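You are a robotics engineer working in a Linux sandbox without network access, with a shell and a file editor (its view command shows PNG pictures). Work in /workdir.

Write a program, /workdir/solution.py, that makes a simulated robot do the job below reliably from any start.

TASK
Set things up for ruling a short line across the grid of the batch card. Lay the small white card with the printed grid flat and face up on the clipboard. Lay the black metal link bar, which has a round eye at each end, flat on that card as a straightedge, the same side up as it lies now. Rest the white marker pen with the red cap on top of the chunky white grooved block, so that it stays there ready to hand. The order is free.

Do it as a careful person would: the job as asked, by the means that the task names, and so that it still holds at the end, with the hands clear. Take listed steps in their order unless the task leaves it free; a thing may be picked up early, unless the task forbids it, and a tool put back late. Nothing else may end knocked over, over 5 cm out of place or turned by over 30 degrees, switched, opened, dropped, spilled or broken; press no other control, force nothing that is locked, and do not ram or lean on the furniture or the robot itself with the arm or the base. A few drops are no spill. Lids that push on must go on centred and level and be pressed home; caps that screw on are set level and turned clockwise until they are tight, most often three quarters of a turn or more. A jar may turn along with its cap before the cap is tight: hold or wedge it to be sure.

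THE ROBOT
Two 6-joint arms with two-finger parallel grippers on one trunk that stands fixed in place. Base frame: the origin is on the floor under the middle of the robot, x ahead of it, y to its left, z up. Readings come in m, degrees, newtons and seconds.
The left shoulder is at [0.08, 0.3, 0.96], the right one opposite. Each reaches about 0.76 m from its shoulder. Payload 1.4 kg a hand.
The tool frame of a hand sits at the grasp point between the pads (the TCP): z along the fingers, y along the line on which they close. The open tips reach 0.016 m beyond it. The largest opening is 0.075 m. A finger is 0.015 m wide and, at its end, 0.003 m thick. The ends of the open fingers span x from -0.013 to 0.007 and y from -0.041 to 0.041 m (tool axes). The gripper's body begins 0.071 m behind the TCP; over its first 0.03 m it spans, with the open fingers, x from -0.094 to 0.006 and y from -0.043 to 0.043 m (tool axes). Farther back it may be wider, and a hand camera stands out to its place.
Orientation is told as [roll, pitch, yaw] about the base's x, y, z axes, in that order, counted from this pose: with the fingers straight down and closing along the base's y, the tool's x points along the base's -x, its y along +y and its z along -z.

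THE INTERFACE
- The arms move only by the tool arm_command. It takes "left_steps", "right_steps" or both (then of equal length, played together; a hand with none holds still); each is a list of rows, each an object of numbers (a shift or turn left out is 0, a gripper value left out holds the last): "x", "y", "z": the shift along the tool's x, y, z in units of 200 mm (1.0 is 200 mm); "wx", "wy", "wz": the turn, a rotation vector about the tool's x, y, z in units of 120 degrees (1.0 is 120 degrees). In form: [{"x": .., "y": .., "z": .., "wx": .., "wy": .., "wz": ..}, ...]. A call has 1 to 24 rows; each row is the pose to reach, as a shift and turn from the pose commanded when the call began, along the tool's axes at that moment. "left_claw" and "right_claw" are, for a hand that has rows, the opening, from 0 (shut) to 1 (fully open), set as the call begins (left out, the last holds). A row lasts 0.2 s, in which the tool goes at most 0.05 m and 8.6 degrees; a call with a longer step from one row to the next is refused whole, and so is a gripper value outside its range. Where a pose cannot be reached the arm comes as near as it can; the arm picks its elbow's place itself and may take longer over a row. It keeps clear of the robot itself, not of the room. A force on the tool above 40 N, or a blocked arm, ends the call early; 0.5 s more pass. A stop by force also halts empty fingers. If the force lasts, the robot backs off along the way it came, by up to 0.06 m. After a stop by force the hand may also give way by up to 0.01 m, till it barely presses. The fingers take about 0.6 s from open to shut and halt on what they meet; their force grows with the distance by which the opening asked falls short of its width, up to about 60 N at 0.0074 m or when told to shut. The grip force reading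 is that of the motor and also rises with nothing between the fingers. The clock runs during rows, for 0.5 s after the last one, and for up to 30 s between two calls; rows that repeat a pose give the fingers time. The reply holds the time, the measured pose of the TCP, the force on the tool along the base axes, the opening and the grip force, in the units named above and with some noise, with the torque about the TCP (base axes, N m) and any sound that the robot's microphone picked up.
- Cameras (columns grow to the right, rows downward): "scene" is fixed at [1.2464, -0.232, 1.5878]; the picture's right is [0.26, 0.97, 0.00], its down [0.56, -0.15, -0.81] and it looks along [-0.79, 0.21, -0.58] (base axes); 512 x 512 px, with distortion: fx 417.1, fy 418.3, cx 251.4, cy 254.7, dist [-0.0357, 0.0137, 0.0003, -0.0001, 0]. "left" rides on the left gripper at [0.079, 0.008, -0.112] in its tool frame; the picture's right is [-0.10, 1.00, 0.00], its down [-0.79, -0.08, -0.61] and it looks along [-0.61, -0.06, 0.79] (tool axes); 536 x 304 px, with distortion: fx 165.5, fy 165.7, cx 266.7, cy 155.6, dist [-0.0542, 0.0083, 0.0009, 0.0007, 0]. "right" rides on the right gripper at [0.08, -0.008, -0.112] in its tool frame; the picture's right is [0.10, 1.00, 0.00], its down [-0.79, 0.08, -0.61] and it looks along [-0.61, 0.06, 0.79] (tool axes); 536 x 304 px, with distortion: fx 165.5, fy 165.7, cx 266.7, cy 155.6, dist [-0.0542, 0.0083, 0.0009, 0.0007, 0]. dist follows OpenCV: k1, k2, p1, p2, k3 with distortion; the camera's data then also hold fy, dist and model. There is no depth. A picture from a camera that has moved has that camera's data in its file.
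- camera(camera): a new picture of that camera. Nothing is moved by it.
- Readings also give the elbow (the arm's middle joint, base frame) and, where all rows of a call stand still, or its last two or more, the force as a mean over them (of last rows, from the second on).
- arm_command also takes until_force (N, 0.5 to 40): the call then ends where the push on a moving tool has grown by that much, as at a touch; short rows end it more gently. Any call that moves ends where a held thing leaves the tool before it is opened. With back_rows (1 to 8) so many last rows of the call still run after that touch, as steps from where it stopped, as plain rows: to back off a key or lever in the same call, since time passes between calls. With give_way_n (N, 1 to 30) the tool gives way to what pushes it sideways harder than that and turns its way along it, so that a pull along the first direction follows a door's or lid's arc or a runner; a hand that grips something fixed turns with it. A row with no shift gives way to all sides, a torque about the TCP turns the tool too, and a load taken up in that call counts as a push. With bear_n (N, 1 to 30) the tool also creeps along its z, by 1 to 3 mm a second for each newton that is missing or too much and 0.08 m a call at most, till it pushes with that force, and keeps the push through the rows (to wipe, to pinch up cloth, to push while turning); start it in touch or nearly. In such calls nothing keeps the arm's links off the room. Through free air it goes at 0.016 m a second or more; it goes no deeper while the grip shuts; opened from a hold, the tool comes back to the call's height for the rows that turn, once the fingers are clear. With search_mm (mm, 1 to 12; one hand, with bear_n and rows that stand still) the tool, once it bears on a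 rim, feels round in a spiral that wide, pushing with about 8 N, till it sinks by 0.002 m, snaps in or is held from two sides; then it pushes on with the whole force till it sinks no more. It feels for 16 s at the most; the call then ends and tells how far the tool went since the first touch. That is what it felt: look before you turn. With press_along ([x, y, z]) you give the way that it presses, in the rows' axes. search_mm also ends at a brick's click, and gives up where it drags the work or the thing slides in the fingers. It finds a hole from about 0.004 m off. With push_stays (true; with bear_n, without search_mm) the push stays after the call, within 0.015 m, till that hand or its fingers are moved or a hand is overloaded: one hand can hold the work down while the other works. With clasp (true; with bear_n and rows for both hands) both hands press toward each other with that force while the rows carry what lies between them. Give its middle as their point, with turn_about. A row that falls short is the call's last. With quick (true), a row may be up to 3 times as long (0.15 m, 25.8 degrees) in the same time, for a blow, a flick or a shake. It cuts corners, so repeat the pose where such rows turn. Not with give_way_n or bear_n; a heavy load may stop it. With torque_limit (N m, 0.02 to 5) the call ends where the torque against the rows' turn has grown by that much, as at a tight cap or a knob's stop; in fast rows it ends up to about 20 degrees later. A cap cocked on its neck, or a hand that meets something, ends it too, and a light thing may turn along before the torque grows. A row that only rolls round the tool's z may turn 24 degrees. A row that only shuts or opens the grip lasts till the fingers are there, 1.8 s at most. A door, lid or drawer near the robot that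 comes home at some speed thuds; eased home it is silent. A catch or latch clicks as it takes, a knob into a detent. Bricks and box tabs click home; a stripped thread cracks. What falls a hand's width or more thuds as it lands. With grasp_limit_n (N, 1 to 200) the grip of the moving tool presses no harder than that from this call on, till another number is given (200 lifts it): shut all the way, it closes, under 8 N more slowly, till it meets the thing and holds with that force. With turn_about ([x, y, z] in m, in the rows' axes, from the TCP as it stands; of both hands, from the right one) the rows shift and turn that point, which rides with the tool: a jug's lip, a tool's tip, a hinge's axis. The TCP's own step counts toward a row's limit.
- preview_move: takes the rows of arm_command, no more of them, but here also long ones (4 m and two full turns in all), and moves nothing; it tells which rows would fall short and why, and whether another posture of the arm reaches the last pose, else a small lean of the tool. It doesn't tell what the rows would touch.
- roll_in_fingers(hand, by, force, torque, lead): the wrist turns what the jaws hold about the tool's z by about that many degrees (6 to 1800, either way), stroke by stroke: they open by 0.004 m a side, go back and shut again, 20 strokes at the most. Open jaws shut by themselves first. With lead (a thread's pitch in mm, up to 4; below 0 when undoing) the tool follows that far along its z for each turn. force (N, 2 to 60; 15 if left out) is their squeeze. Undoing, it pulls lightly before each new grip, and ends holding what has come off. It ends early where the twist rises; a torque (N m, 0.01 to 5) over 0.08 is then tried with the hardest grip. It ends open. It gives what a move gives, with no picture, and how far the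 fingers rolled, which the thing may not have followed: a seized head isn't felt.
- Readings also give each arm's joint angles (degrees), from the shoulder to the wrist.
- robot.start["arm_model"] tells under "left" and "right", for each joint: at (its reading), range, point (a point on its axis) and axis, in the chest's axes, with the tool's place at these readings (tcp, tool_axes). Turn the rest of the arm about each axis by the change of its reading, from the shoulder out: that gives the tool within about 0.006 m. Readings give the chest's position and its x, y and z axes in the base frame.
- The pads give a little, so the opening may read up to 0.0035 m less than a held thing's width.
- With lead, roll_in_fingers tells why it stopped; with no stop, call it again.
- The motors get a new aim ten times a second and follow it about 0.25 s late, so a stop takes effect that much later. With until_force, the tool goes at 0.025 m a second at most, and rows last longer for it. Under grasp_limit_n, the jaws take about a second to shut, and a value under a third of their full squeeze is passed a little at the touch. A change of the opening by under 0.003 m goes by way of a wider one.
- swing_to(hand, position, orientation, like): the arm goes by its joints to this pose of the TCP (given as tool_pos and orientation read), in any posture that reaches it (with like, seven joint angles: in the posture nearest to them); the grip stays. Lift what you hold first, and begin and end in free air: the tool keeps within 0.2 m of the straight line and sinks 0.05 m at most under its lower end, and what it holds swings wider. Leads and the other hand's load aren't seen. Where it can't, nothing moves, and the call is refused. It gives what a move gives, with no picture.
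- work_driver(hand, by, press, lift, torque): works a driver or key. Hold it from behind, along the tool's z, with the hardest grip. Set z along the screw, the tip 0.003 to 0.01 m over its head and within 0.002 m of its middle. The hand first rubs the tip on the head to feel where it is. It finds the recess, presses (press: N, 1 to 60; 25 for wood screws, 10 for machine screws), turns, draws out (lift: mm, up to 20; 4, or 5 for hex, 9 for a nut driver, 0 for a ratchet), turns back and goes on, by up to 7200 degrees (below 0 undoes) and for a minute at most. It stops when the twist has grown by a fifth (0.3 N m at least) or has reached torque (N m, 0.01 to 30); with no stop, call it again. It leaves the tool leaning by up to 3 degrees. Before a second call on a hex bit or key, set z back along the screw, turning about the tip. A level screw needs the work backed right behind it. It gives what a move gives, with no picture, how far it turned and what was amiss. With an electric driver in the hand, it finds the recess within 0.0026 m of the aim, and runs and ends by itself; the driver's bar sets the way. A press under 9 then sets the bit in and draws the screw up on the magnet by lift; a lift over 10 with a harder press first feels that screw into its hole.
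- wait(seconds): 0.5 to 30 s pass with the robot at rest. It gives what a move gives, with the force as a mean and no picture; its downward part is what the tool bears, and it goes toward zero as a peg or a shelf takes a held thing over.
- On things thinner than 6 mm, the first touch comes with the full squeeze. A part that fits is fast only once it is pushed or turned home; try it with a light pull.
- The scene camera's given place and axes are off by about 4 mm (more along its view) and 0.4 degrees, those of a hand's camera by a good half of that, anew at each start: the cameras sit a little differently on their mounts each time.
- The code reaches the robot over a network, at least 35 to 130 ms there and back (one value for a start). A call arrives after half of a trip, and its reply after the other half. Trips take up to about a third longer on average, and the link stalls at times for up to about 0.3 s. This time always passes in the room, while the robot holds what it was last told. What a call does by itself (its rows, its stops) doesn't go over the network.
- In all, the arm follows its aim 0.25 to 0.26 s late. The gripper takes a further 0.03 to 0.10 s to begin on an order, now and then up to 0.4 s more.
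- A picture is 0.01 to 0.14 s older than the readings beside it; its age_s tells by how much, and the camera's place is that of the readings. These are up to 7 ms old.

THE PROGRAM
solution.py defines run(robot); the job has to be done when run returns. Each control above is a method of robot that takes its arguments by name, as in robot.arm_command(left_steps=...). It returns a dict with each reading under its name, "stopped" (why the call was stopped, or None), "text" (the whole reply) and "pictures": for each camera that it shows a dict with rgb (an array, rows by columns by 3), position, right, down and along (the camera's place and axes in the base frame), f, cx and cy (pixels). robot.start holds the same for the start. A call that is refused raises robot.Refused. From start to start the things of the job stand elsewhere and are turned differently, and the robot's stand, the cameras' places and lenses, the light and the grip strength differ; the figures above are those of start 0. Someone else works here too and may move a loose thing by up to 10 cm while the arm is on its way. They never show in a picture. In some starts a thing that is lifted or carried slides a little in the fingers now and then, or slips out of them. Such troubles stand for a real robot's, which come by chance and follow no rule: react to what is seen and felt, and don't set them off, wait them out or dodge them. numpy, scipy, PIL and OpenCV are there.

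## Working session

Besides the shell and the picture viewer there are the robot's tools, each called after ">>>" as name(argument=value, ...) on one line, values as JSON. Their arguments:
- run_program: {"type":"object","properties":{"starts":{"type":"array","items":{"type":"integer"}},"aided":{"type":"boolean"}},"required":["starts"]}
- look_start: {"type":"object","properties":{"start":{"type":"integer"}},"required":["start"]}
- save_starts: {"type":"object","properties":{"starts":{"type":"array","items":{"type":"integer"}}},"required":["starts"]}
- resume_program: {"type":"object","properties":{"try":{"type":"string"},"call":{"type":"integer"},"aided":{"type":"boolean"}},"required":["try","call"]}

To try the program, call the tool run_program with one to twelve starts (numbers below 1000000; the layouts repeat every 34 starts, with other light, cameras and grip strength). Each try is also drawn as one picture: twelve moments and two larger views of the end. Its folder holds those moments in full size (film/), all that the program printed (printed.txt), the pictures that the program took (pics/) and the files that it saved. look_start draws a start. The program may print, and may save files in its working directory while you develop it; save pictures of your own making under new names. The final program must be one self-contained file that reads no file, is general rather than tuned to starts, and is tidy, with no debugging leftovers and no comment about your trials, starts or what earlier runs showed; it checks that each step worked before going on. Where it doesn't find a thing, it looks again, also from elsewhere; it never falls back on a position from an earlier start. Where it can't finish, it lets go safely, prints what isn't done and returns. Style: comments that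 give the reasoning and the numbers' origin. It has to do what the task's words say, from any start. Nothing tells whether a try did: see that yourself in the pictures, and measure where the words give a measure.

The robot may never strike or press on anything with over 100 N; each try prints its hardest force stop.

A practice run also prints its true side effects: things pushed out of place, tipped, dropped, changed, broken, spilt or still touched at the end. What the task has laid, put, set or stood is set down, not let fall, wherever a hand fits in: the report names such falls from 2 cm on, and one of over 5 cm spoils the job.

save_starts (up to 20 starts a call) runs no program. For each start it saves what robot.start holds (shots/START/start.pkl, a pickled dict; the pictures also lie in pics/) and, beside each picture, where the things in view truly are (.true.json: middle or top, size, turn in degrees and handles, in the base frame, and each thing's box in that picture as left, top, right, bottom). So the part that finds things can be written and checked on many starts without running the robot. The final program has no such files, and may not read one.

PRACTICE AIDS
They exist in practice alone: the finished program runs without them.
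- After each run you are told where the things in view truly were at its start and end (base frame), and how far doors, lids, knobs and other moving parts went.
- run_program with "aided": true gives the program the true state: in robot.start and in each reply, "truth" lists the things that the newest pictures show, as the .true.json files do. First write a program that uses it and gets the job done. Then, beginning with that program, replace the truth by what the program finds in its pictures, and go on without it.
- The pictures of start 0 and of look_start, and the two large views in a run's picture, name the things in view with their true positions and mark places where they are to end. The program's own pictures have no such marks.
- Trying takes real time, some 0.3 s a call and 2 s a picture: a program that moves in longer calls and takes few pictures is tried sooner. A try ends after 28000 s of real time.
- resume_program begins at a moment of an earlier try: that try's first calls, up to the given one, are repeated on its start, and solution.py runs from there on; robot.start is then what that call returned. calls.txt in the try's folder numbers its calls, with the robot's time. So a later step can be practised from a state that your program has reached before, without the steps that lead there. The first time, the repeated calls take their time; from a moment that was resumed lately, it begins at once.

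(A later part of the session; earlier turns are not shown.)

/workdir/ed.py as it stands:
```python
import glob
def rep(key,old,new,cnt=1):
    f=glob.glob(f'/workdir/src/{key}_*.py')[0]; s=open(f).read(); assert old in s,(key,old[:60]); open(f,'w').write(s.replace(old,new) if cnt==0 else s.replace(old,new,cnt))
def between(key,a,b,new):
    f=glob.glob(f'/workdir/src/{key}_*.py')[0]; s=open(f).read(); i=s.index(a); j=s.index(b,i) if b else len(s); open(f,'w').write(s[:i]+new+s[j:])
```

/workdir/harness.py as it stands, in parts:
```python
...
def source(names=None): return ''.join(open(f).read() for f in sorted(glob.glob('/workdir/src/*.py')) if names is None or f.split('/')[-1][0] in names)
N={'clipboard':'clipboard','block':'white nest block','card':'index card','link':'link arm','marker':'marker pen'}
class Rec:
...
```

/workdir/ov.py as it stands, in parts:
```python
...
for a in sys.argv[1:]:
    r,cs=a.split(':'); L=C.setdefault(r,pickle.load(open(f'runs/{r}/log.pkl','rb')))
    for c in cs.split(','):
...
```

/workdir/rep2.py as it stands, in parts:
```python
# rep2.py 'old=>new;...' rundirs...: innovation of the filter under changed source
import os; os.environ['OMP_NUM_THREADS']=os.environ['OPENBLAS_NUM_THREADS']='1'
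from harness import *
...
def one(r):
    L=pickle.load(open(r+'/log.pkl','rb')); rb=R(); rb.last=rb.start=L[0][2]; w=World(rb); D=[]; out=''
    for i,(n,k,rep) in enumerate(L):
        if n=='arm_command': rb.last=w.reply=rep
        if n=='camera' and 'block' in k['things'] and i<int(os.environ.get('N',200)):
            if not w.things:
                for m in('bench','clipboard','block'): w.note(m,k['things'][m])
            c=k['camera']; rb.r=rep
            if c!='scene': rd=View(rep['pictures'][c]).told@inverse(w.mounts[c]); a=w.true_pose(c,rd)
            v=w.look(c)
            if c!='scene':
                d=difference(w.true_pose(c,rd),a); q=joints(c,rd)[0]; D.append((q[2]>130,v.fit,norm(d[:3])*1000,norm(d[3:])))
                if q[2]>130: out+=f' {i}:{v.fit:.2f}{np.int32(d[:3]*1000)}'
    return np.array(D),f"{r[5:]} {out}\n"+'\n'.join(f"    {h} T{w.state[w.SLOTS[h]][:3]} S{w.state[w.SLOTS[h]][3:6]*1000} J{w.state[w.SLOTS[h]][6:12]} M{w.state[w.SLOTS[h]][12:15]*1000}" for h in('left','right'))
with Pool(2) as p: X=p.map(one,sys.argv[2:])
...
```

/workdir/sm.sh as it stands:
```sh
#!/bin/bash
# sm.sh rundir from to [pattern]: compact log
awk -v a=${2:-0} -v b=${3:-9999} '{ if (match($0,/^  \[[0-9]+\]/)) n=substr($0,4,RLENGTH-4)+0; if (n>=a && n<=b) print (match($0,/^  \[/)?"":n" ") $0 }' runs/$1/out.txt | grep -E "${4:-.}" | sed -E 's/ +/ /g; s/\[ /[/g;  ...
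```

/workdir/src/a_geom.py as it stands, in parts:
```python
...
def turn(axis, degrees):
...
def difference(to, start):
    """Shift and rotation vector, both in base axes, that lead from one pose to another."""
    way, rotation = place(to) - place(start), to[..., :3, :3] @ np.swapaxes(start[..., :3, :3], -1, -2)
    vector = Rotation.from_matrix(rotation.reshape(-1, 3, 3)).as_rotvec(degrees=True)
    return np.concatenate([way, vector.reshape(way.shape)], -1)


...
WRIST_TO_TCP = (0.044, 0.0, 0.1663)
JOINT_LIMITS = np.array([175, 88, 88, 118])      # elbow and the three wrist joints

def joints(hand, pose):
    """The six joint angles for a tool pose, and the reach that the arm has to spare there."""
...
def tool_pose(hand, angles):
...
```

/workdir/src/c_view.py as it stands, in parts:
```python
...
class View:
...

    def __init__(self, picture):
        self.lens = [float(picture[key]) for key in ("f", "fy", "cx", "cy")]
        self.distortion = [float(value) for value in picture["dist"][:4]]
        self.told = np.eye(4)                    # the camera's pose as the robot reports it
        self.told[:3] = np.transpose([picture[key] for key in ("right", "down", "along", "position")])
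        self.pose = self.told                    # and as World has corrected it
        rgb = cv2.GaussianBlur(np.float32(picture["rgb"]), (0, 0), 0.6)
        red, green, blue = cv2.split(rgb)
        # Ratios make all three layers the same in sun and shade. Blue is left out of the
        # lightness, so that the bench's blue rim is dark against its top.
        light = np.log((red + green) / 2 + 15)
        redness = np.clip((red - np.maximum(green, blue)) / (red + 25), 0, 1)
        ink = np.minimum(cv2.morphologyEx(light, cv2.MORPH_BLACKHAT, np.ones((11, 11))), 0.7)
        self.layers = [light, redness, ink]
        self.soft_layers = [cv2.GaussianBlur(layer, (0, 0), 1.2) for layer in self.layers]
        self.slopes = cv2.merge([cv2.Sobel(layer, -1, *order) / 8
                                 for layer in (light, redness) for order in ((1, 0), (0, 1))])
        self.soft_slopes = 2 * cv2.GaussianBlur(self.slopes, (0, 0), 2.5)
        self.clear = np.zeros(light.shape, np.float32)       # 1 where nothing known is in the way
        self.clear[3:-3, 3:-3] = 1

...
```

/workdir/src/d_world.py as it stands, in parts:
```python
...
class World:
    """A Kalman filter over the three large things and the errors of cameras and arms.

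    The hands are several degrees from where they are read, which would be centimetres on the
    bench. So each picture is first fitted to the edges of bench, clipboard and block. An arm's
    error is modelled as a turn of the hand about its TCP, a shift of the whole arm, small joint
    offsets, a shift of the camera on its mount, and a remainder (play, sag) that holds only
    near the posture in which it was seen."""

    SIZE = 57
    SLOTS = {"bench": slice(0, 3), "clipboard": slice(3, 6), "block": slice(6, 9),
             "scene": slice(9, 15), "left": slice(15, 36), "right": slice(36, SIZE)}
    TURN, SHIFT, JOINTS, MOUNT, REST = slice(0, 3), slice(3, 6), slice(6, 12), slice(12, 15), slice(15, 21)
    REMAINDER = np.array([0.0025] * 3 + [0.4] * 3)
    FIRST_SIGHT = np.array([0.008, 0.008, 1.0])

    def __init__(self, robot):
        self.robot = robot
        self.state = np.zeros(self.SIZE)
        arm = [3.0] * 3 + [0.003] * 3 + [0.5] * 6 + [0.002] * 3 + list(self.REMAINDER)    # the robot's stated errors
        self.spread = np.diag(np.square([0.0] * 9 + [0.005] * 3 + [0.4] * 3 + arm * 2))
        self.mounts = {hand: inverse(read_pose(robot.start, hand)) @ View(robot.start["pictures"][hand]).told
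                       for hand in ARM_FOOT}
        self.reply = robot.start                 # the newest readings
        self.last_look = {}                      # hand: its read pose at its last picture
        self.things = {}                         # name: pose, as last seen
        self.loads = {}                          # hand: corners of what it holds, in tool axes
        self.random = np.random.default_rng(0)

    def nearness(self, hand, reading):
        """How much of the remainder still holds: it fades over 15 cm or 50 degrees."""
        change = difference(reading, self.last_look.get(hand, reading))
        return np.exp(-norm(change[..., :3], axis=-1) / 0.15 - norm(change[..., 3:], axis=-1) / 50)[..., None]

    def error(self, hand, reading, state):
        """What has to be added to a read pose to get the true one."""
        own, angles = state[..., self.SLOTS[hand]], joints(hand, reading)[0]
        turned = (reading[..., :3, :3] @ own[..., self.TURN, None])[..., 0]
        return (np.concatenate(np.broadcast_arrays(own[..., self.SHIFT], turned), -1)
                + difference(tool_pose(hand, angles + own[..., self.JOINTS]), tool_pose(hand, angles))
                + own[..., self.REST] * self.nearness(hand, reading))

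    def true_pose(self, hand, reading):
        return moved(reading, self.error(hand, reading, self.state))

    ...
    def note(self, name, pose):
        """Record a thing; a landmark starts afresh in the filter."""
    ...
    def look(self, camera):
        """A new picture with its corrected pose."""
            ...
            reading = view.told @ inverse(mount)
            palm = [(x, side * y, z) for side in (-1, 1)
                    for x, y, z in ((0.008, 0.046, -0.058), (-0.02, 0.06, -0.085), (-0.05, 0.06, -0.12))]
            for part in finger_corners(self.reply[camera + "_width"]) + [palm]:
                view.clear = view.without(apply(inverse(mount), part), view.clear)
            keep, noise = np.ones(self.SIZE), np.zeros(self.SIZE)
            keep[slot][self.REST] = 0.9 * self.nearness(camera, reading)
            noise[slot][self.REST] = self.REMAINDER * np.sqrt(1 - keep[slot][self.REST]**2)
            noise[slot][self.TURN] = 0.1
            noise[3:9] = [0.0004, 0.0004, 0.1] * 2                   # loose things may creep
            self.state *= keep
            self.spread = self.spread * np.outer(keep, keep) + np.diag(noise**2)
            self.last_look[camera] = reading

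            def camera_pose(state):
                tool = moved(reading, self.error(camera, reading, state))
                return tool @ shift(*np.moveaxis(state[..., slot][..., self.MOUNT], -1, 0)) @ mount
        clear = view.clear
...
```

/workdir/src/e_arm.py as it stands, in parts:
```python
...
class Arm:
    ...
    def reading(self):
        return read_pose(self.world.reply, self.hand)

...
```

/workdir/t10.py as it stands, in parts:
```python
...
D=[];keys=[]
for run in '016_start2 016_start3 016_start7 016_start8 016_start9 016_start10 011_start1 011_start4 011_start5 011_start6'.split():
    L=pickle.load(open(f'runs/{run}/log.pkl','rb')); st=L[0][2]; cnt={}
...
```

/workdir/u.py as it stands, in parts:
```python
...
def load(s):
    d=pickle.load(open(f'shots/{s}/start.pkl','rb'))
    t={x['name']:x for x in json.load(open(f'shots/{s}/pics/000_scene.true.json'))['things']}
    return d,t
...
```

View /workdir/v/a.png

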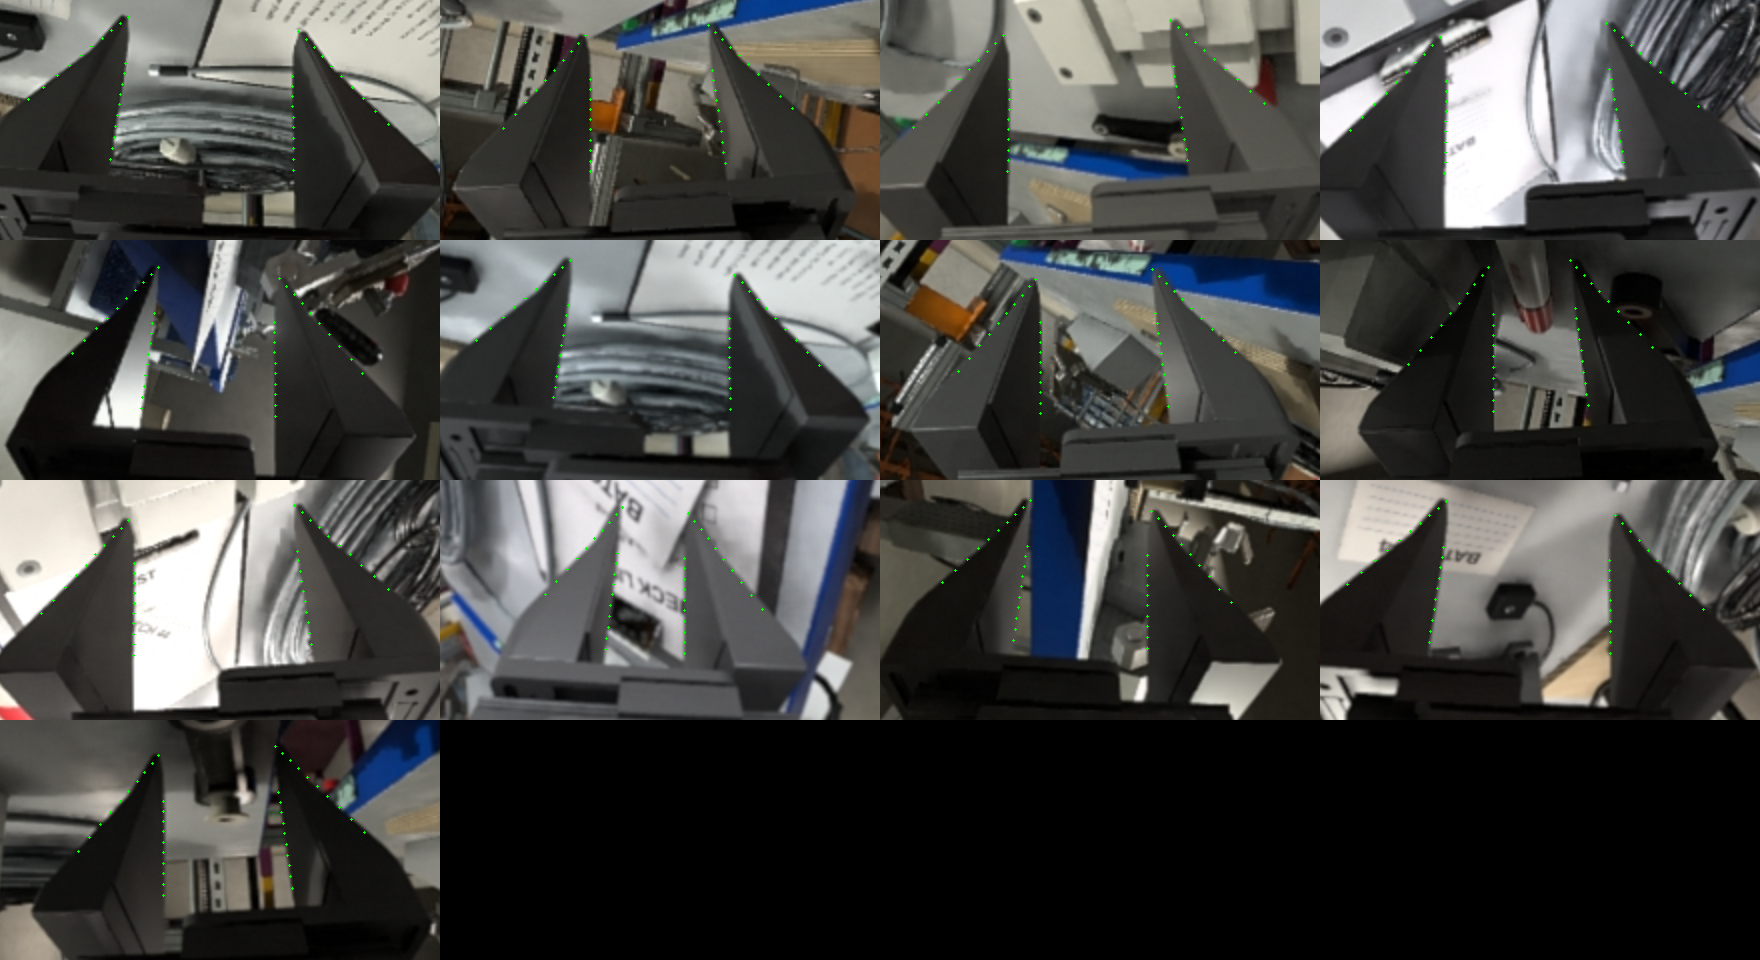

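```bash
cd /workdir && cat > t11.py <<'E'
import os; os.environ['OMP_NUM_THREADS']=os.environ['OPENBLAS_NUM_THREADS']='1'
from harness import *
S=source('abcd').replace('[0.5] * 6 + [0.002] * 3','[2.5] * 6 + [0.0005] * 3').replace('[0.0025] * 3 + [0.4] * 3','[0.006] * 3 + [0.8] * 3')
exec(S); cv2.setNumThreads(1)
from multiprocessing import Pool
M={'016_start2':([-3.3,.8,-.6],[.1,3.7,-2]),'016_start3':([.4,.7,2.4],[.2,2.8,-1.7]),'016_start7':([-4,-.4,1],[-.1,5.9,-1.6]),'016_start8':([.7,-1.8,.5],[.8,-1.6,-.8]),'016_start9':([1.1,.6,-3.8],[2.3,0,-2.4]),'016_start10':([-5.2,0,4.7],[-4.8,1.9,2.4]),'011_start1':([-.6,1.8,1.8],[2.8,1.1,-1]),'011_start4':([-1.6,.2,1.5],[3.5,-2.5,-1.3]),'011_start5':([-1.5,2.2,-2.6],[.2,.1,2.5]),'011_start6':([-1.5,1.6,-.3],[-1.4,-.7,1.2])}
class R:
    def camera(s,camera): return s.r
    def wait(s,seconds): return s.last
def one(r):
    L=pickle.load(open(f'runs/{r}/log.pkl','rb')); rb=R(); rb.last=rb.start=L[0][2]; w=World(rb); D=[]
    for h,m in zip(('right','left'),M[r]): w.state[w.SLOTS[h]][w.MOUNT]=np.array(m)/1000
    for i,(n,k,rep) in enumerate(L):
        if n=='arm_command': rb.last=w.reply=rep
        if n=='camera' and 'block' in k['things'] and i<240:
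            if not w.things:
                for m in('bench','clipboard','block'): w.note(m,k['things'][m])
            c=k['camera']; rb.r=rep; v=w.look(c)
            if c!='scene' and v.fit>.42: rd=v.told@inverse(w.mounts[c]); D.append((r,c,i,v.fit,rd,w.true_pose(c,rd)))
    return D
with Pool(2) as p: X=sum(p.map(one,list(M)),[])
pickle.dump(X,open('v/err.pkl','wb'))
E
python3 t11.py; cat > t12.py <<'E'
from harness import *
exec(source('a'))
X=pickle.load(open('v/err.pkl','rb'))
for key in (('016_start8','right'),('011_start4','right'),('011_start1','left'),('016_start8','left')):
    print(key)
    for r,c,i,f,rd,tr in sorted([x for x in X if x[:2]==key],key=lambda x:joints(x[1],x[4])[0][2])[::1 if key[0][2]=='1' and key[1]=='right' else 2]:
        q=joints(c,rd)[0]; d=difference(tr,rd); Z=turn('z',-q[0])[:3,:3]
        print(i,np.int32(q),'dq',joints(c,tr)[0]-q,'plane',(Z@d[:3]*1000).round(),Z@d[3:])
E
python3 t12.py | sed -E 's/ +/ /g; s/\[ /[/g'
```

```text
('016_start8', 'right')
68 [12 61 33 48 30 51] dq [-0.3 2.7 -3. 5.3 -0.8 -0.1] plane [-9. -5. -19.] [-0.7 5. -0.7]
71 [9 53 48 43 31 48] dq [0.2 5.3 -7.7 7.1 -1.1 0.2] plane [-1. -1. -18.] [-0.8 4.8 -0.5]
15 [14 37 51 64 0 -75] dq [-0.1 1.2 1.1 0.9 -1.2 -0.2] plane [-6. -4. -18.] [-1.1 3.3 -0.5]
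143 [48 51 51 44 -31 -45] dq [-1.3 0.5 1.1 1.8 -0.8 -2.1] plane [-12. -15. -11.] [-1.5 4.5 -0.1]
90 [2 45 52 43 1 0] dq [0.5 4. -6. 7.1 -1.8 0.9] plane [-8. 0. -14.] [-0.9 5.1 -1.2]
75 [32 40 53 44 0 2] dq [-1.1 2.3 -1.4 3.5 -0.5 -0.8] plane [-8. -13. -20.] [-0.8 4.4 -0.8]
82 [35 41 54 42 -2 -85] dq [-0.8 2.1 -1.2 3.5 -1. -0.4] plane [-8. -11. -21.] [-1. 4.4 -1.1]
11 [7 36 56 54 -1 78] dq [0.1 2.1 -0. 1.5 -0.9 -0.1] plane [-4. -2. -22.] [-0.8 3.6 -0.4]
87 [5 33 57 55 0 1] dq [0.3 2.9 -2.5 3.9 -1.3 0.7] plane [-6. -0. -16.] [-0.7 4.3 -1. ]
97 [0 33 80 21 3 -2] dq [0.5 2.8 -3.6 5.5 -1.6 0.7] plane [-6. 0. -15.] [-0.7 4.7 -1.2]
130 [49 42 81 -6 -48 -65] dq [-1.3 1.7 -0.3 1.3 -0.1 -2. ] plane [-4. -14. -16.] [-1.2 4.3 -0.8]
31 [-5 29 81 35 1 0] dq [0.9 4.1 -4.7 5. -1.7 1.2] plane [-1. 4. -14.] [-0.8 4.4 -1. ]
137 [50 45 82 -12 -50 -65] dq [-1.5 1.9 -0.6 1.4 0. -2.3] plane [-4. -15. -15.] [-1.2 4.4 -0.8]
103 [0 21 98 15 4 -3] dq [0.7 2.7 -2.4 3.8 -2. 0.9] plane [-4. 1. -15.] [-0.9 4.1 -1.3]
57 [4 6 150 -46 -41 98] dq [-0.2 4.5 -2.4 1.6 -0.2 0.1] plane [7. -2. -22.] [-0. 3.6 -0.4]
50 [4 20 155 -74 -41 98] dq [-0.2 3.2 -3.2 4.1 -0.1 0.4] plane [10. -2. -21.] [0.3 3.8 -0.5]
39 [4 -3 158 -52 -39 98] dq [-0.3 2.8 -1. 1.8 -0.1 0.4] plane [3. -2. -18.] [0.3 3.3 -0.4]
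111 [10 -7 161 -54 -3 -88] dq [-0.7 5.2 -1.2 0. -1. -0.1] plane [5. -7. -25.] [-0.3 4.1 -1.6]
('011_start4', 'right')
48 [48 60 35 53 -34 -41] dq [-0.4 1.4 -1.5 3.1 -0.6 -0.3] plane [-8. -6. -7.] [-0.6 3.1 -0.5]
79 [34 43 40 61 0 0] dq [-0. 1.1 -0.4 2.7 -1. 0.4] plane [-9. -3. -12.] [-0.6 3.4 -0.9]
64 [29 43 43 54 2 -2] dq [-0.1 3. -4.3 5.2 -0.7 0.2] plane [-7. -2. -12.] [-0.4 3.9 -0.7]
53 [30 43 45 53 1 -2] dq [-0.3 2.8 -3.8 4.7 -0.3 -0.1] plane [-6. -4. -12.] [-0.3 3.8 -0.4]
8 [7 40 45 71 2 74] dq [0.9 3.1 -4.5 4.9 -1. 1.6] plane [-4. 5. -9.] [-0.3 3.5 -1. ]
50 [50 55 45 50 -36 -37] dq [-1.2 1.9 -2.7 3.4 -0.1 -1. ] plane [-6. -12. -6.] [-0.4 3.3 -0.5]
66 [34 46 48 45 0 1] dq [-0.1 2.9 -4.3 5.4 -1.1 0.5] plane [-7. -4. -11.] [-0.6 4. -1.2]
55 [32 44 52 44 0 0] dq [-0.3 3.1 -4.6 5.4 -0.6 -0.1] plane [-6. -5. -12.] [-0.5 4. -0.6]
15 [-2 39 55 66 0 -2] dq [1.1 1.8 -1.9 3.3 -0.8 2. ] plane [-7. 8. -6.] [-0.2 3.2 -1. ]
13 [-1 33 55 74 0 -1] dq [1.1 1.7 -1.2 2.6 -0.7 1.9] plane [-6. 8. -8.] [-0.2 3.1 -0.9]
11 [15 33 57 66 0 -76] dq [0.5 1.3 -0.3 1.9 -0.9 1.8] plane [-7. 2. -11.] [-0.3 2.8 -1.5]
6 [12 32 58 69 0 0] dq [0.5 2.4 -2.2 2.7 -0.9 1.5] plane [-3. 3. -9.] [-0.4 2.9 -1.2]
29 [-2 30 59 76 1 -2] dq [1.1 1.5 -1.1 2.5 -0.9 2.2] plane [-6. 7. -5.] [-0.4 2.9 -1.3]
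71 [36 40 66 29 -2 3] dq [-0.8 2.6 -2.8 4.1 -0.1 0.1] plane [-5. -8. -15.] [0. 3.8 -0.9]
60 [34 40 67 29 -2 1] dq [-0.6 2.4 -3.2 4.9 -1. 0.1] plane [-7. -8. -13.] [-0.6 4.1 -1.3]
73 [37 37 72 26 -2 3] dq [-0.9 2.5 -2.5 3.8 0.1 0. ] plane [-5. -8. -15.] [0.1 3.7 -0.9]
75 [37 36 74 26 -3 4] dq [-1. 2.5 -2.3 3.2 0.5 -0.2] plane [-4. -9. -15.] [0.2 3.4 -0.6]
21 [-2 33 74 49 1 -2] dq [1.2 1.8 -2.2 3.5 -1.2 2.1] plane [-6. 8. -5.] [-0.4 3.1 -1.2]
41 [52 43 75 4 -54 -58] dq [-0.8 1.2 -0.5 1.1 0. -0.8] plane [-2. -8. -10.] [-0.4 2.5 -0.5]
46 [53 47 76 0 -57 -56] dq [-0.9 1.7 -0.6 0.5 -0. -1.5] plane [-2. -9. -12.] [-0.6 2.8 -0.4]
44 [53 47 76 0 -56 -56] dq [-1. 1.5 -0.6 0.5 0. -1.5] plane [-2. -9. -10.] [-0.6 2.7 -0.4]
23 [-2 29 81 46 1 -2] dq [1.3 1.7 -2. 3.3 -1.4 2.2] plane [-6. 8. -5.] [-0.5 3. -1.2]
25 [-3 27 83 46 1 -2] dq [1.3 1.6 -1.9 3.2 -1.4 2.2] plane [-6. 8. -5.] [-0.5 3. -1.2]
39 [-5 -9 143 -18 23 -103] dq [1.6 2.3 -1.2 2.2 -2.4 1.8] plane [2. 4. -17.] [0.3 4. -1.3]
31 [-7 -31 158 -8 23 -104] dq [1.2 2.8 -1. 1.9 -2. 1.5] plane [1. 1. -16.] [0.1 4.2 -1.1]
36 [-5 -7 160 -35 23 -104] dq [0.9 2.6 -1.4 2.2 -2. 1.7] plane [1. -0. -16.] [0.4 4. -1.6]
33 [-6 -18 167 -31 23 -104] dq [0.8 3.4 -1.3 1.4 -1.7 1.6] plane [2. -0. -16.] [0.5 4.1 -1.4]
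('011_start1', 'left')
104 [12 54 35 43 1 0] dq [0.1 6. -10.2 8.9 -1.5 0.8] plane [-7. -3. -16.] [-0.5 4.7 -1.5]
61 [-5 43 39 77 0 0] dq [0.5 13. -23.5 15. -1.3 0.8] plane [-1. 1. -7.] [-1.1 4.4 -0.6]
68 [-21 42 43 55 0 0] dq [0.9 6.5 -9.9 7.7 -1.2 1.8] plane [-0. 7. -15.] [0.1 4.3 -1.3]
74 [4 38 46 71 1 0] dq [0.6 6. -9.1 7.5 -1.9 1.1] plane [-2. 0. -9.] [-1.4 4.3 -1.1]
70 [14 42 47 47 0 1] dq [0.1 1. 1. 2.4 -0.8 1.4] plane [-11. 0. -21.] [0.3 4.4 -1.4]
97 [-8 43 50 40 5 -6] dq [0.9 7. -12. 10.2 -2. 1.1] plane [-2. 4. -14.] [-0.7 5.2 -1.3]
63 [-9 38 50 53 3 75] dq [0.8 5.5 -8.5 7.4 -1.4 1.4] plane [1. 4. -14.] [-0.4 4.4 -1.2]
76 [5 25 83 29 -4 6] dq [0.2 3.9 -4.6 5. -1.4 0.8] plane [0. -2. -13.] [-0.6 4.1 -1.3]
('016_start8', 'left')
219 [-29 54 40 46 5 -7] dq [-1.4 -7.2 13.1 -10.1 0. 1.2] plane [-3. -14. 9.] [0.8 -4.1 -2.4]
229 [-29 55 45 35 6 -8] dq [-1.1 -7. 12.9 -10.3 -0.3 1.9] plane [-5. -11. 10.] [1.1 -4.2 -2.6]
161 [-26 43 47 53 0 0] dq [-1.3 -7.1 11.7 -9.2 -0.1 1.3] plane [-4. -12. 11.] [0.7 -4.7 -2.4]
190 [-10 44 49 51 1 -12] dq [-0.6 -7.5 12.5 -10. -1. 2.2] plane [-5. -7. 10.] [0.5 -5. -3.1]
207 [5 48 50 40 1 -2] dq [0.4 -5.6 9.7 -8.9 -1.3 2.9] plane [0. 3. 11.] [1. -4.8 -2.6]
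154 [-17 38 51 75 5 70] dq [-0.1 -6.7 9.2 -7. -1.7 2. ] plane [-3. -5. 10.] [-1. -4.2 -2.5]
151 [-13 36 51 72 1 -3] dq [-0.5 -7.5 11.3 -8.5 -0.9 1.6] plane [-6. -6. 6.] [-0.3 -4.7 -2.4]
197 [-17 35 52 59 5 81] dq [-0.2 -5.6 7.2 -6.1 -1.5 2.1] plane [-2. -6. 17.] [-0. -4.3 -2.8]
201 [-4 33 59 42 -5 -87] dq [-0.9 -5.4 7. -6.2 -0.4 2.4] plane [-10. -10. 18.] [1.4 -4.8 -2.8]
174 [1 35 77 34 -4 -3] dq [0.4 -5.3 7.9 -7.7 -1.4 2.8] plane [-3. 2. 11.] [0.5 -5.3 -2.6]
```

```bash
cd /workdir && cat > e.py <<'E'
from ed import *
between('d','    SIZE = 57','    def __init__','''    SIZE = 51
    SLOTS = {"bench": slice(0, 3), "clipboard": slice(3, 6), "block": slice(6, 9),
             "scene": slice(9, 15), "left": slice(15, 33), "right": slice(33, SIZE)}
    JOINTS, SHIFT, MOUNT, REST = slice(0, 6), slice(6, 9), slice(9, 12), slice(12, 18)
    REMAINDER = np.array([0.0025] * 3 + [0.4] * 3)
    FIRST_SIGHT = np.array([0.008, 0.008, 1.0])

''')
rep('d','[3.0] * 3 + [0.003] * 3 + [0.5] * 6 + [0.002] * 3 + list','[1.0] * 3 + [2.5] * 3 + [0.003] * 3 + [0.0025] * 3 + list')
rep('d','''        turned = (reading[..., :3, :3] @ own[..., self.TURN, None])[..., 0]
        return (np.concatenate(np.broadcast_arrays(own[..., self.SHIFT], turned), -1)
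                + difference(tool_pose(hand, angles + own[..., self.JOINTS]), tool_pose(hand, angles))
                + own[..., self.REST] * self.nearness(hand, reading))
''','''        error, at_home = (difference(tool_pose(hand, posture + own[..., self.JOINTS]), tool_pose(hand, posture))
                          for posture in (angles, HOME))
        error[..., :3] += own[..., self.SHIFT] - at_home[..., :3]
        return error + own[..., self.REST] * self.nearness(hand, reading)
''')
rep('d','            noise[slot][self.TURN] = 0.1\n','')
rep('a','JOINT_LIMITS =','HOME = np.array([0, 8, 118, 54, 0, 0])\nJOINT_LIMITS =')
E
python3 e.py; R="runs/016_start2 runs/016_start3 runs/016_start7 runs/016_start8 runs/016_start9 runs/016_start10 runs/011_start1 runs/011_start4 runs/011_start5 runs/011_start6"
sed -i 's/T{w.state\[w.SLOTS\[h\]\]\[:3\]} S{w.state\[w.SLOTS\[h\]\]\[3:6\]\*1000} J{w.state\[w.SLOTS\[h\]\]\[6:12\]} M{w.state\[w.SLOTS\[h\]\]\[12:15\]\*1000}/J{w.state[w.SLOTS[h]][:6]} S{w.state[w.SLOTS[h]][6:9]*1000} M{w.state[w.SLOTS[h]][9:12]*1000}/' rep2.py; python3 rep2.py '' $R | grep -v start; Q=1 python3 rep2.py '(angles, HOME)=>(angles, joints(hand,read_pose(self.robot.start,hand))[0])' $R
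```

```text
  left J[0.5 0.1 -0.3 1.8 -0.1 -1.2] S[0.3 3. -0. ] M[1.3 2.2 -1.3]
  right J[-0.2 -0.1 0.2 0.3 -0.  1.5] S[1.7 0.2 -1.2] M[-0.9 1.9 1.8]
  left J[0.4 -0.2 0.4 -0.1 0.7 1.4] S[-1.2 -1.3 1.8] M[1.  3.2 -1.5]
  right J[-0.2 0.3 0.3 0.1 -0.1 0.3] S[0.7 -2.3 -1.3] M[2.8 0.8 1.2]
  left J[1.1 0.1 -0.2 -1.5 -1.1 0.2] S[0.8 -1.9 0.7] M[1.9 3.3 -0.9]
  right J[0.1 0.1 0.4 -0. -1.2 -0.3] S[-2.3 -1.1 -1.8] M[-0.4 0.6 1.2]
  left J[0.2 -0.4 -0.6 -3.9 -1.  2.2] S[1.1 0.5 -0.2] M[2.7 -1.1 -0.1]
  right J[0.7 -0.4 0.3 4.9 -1.3 0.7] S[-1.7 -2.9 -0.8] M[1.5 -2.  3.2]
  left J[-0.2 0.2 0.1 3.6 2.7 3.2] S[-0.3 2.1 1.4] M[5.7 -0.3 -2.5]
  right J[-0.1 0.1 -0.3 0.9 0.5 0.9] S[-0.1 1.3 -1.1] M[0.3 0.8 -1.8]
  left J[0.3 0.5 -0.2 -2.6 -0.1 2.1] S[-0.4 0.7 0.5] M[-1.6 1.3 0.5]
  right J[0.1 0.6 -0.6 -1.1 -1. -0.3] S[0.1 0.2 -1.1] M[-2.4 0.4 3. ]
  left J[0.2 0.1 -0.4 4.9 -1.3 1. ] S[-0.5 -0.5 0.2] M[3.4 1.1 -0.8]
  right J[-0.6 0.4 -0.3 -1.6 0.8 -1.9] S[0.2 -0.5 -1.9] M[0.6 1.4 0.3]
  left J[0.6 0.3 -0.2 -0.2 -1.4 3.7] S[-1.9 1.9 2.1] M[4. -1.6 -2.1]
  right J[-0.3 -0.1 0.  3.7 -0.7 0.5] S[0.  1. -0.7] M[0.6 0.7 0.8]
  left J[0.9 0.2 -1.1 -3.6 -1.8 -1. ] S[1.3 -0.5 -2. ] M[1.1 -0.2 0.4]
  right J[0.2 0.1 -0.3 -1.2 -1.1 -1.9] S[-0.6 -1.4 -1.4] M[-2.  1.1 -0.9]
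  left J[0.  0.4 -0.3 3.7 -1.9 -6.5] S[-0.5 -1.  0.4] M[0.6 -1.5 0.2]
  right J[-0.2 -0.3 -0. -2.9 -1.3 1.2] S[-0.2 -1.6 -2.3] M[0.5 2.7 0.1]
other 389 fit 0.538 low 0.067 innov mm [1.7 2.7 4.1] deg [0.21, 0.33, 0.52]
pinch 45 fit 0.504 low 0.044 innov mm [1.  1.5 2.8] deg [0.12, 0.21, 0.45]
other 389 fit 0.538 low 0.072 innov mm [1.6 2.7 4.1] deg [0.21, 0.35, 0.51]
pinch 45 fit 0.506 low 0.022 innov mm [1.  1.7 2.7] deg [0.12, 0.23, 0.45]
```

```bash
cd /workdir && for r in runs/016* runs/011*; do grep -E "carry_card" $r/out.txt | grep -oE "w -?[0-2]\.[0-9] [0-9.]+" | tr '\n' ';'; echo; done; echo; grep -hE "pick_up/grip" runs/0*/out.txt | grep -oE "w -?[0-9]\.[0-9] [0-9.]+" | tr '\n' ';';  ./sm.sh 016_start2 80 999 'pick |TRUE|NotDone|stop|thud|reach' | cut -c1-200 | head -24
```

```text
w 1.1 53.6;w 1.1 54.1;w 1.1 53.7;w 1.1 54.2;w 1.1 54.1;
w 1.2 56.4;w 1.2 56.5;w 1.2 56.3;w 1.2 56.3;w 1.2 55.7;
w 1.3 58.5;w 1.3 57.7;w 1.3 58.1;w 1.3 57.7;
w 1.1 53.3;w 1.4 52.5;w 1.4 52.8;w 1.4 52.5;
w 1.5 51.8;w 1.5 51.4;w 1.5 51.9;w 1.5 52.1;
w 1.5 51.5;w 1.5 52.0;w 1.5 51.8;w 1.5 51.4;w 1.5 52.2;
w 1.2 50.8;w 1.2 50.4;w 1.2 51.0;w 1.2 51.2;w 1.2 51.7;w 1.2 51.0;
w 0.9 55.8;w 0.9 56.6;w 0.9 56.2;w 0.9 56.3;w 0.9 56.0;
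w 1.3 57.9;w 1.3 58.5;w 1.3 57.9;w 1.3 57.5;w 1.3 58.2;
w 1.5 55.7;w 1.2 55.9;w 1.2 55.8;w 1.2 55.9;w 1.2 55.9;
w 1.4 52.6;w 1.2 51.2;w 1.2 52.2;w 1.2 52.3;w 1.2 52.2;w 1.2 52.1;
w 1.3 54.0;w 1.4 54.4;w 1.4 53.8;w 1.4 54.3;w 1.4 53.7;w 1.4 54.1;w 1.4 53.6;
w 1.7 53.0;w 1.6 53.1;w 1.6 53.2;w 1.6 53.6;w 1.6 53.0;
w 2.6 51.8;w 1.4 52.0;w 1.4 52.1;w 1.4 51.8;w 1.4 52.6;w 1.4 51.3;

93 pick marker 0 final_places [6 -0 16] 0 42.0
109 TRUE marker=[0.619, 0.186, 1.003] y180 t2
118 TRUE marker=[0.64, 0.181, 0.971] y180 t1
121 TRUE marker=[0.64, 0.181, 0.969] y180 t0
128 pick link 6 final_places [13 -3 18] -15 48.0
148 TRUE link=[0.609, 0.011, 0.947] y159 t15
156 TRUE link=[0.643, -0.004, 0.92] y160 t15
159 TRUE link=[0.643, -0.005, 0.917] y159 t2
163 pick link 1 final_places [13 -0 15] 0 51.0
178 TRUE link=[0.609, 0.011, 0.934] y158 t2
188 TRUE card=[0.615, 0.007, 0.906] y160 t0
188 TRUE link=[0.629, -0.002, 0.917] y159 t2
195 pick link 0 final_places [13 -0 15] 0 48.0
209 TRUE card=[0.614, 0.008, 0.906] y160 t0
209 TRUE link=[0.6, 0.011, 0.938] y161 t3
220 TRUE link=[0.637, -0.007, 0.917] y160 t2
227 pick link 0 final_places [13 -0 15] 0 48.0
242 TRUE link=[0.603, 0.009, 0.936] y160 t3
251 TRUE card=[0.618, 0.005, 0.906] y160 t0
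251 TRUE link=[0.629, -0.005, 0.917] y159 t2
258 pick link 0 final_places [13 -0 15] 0 48.0
273 TRUE link=[0.603, 0.007, 0.933] y160 t4
282 TRUE link=[0.634, -0.006, 0.916] y160 t2
289 pick link 0 final_places [13 -0 15] 0 48.0
```

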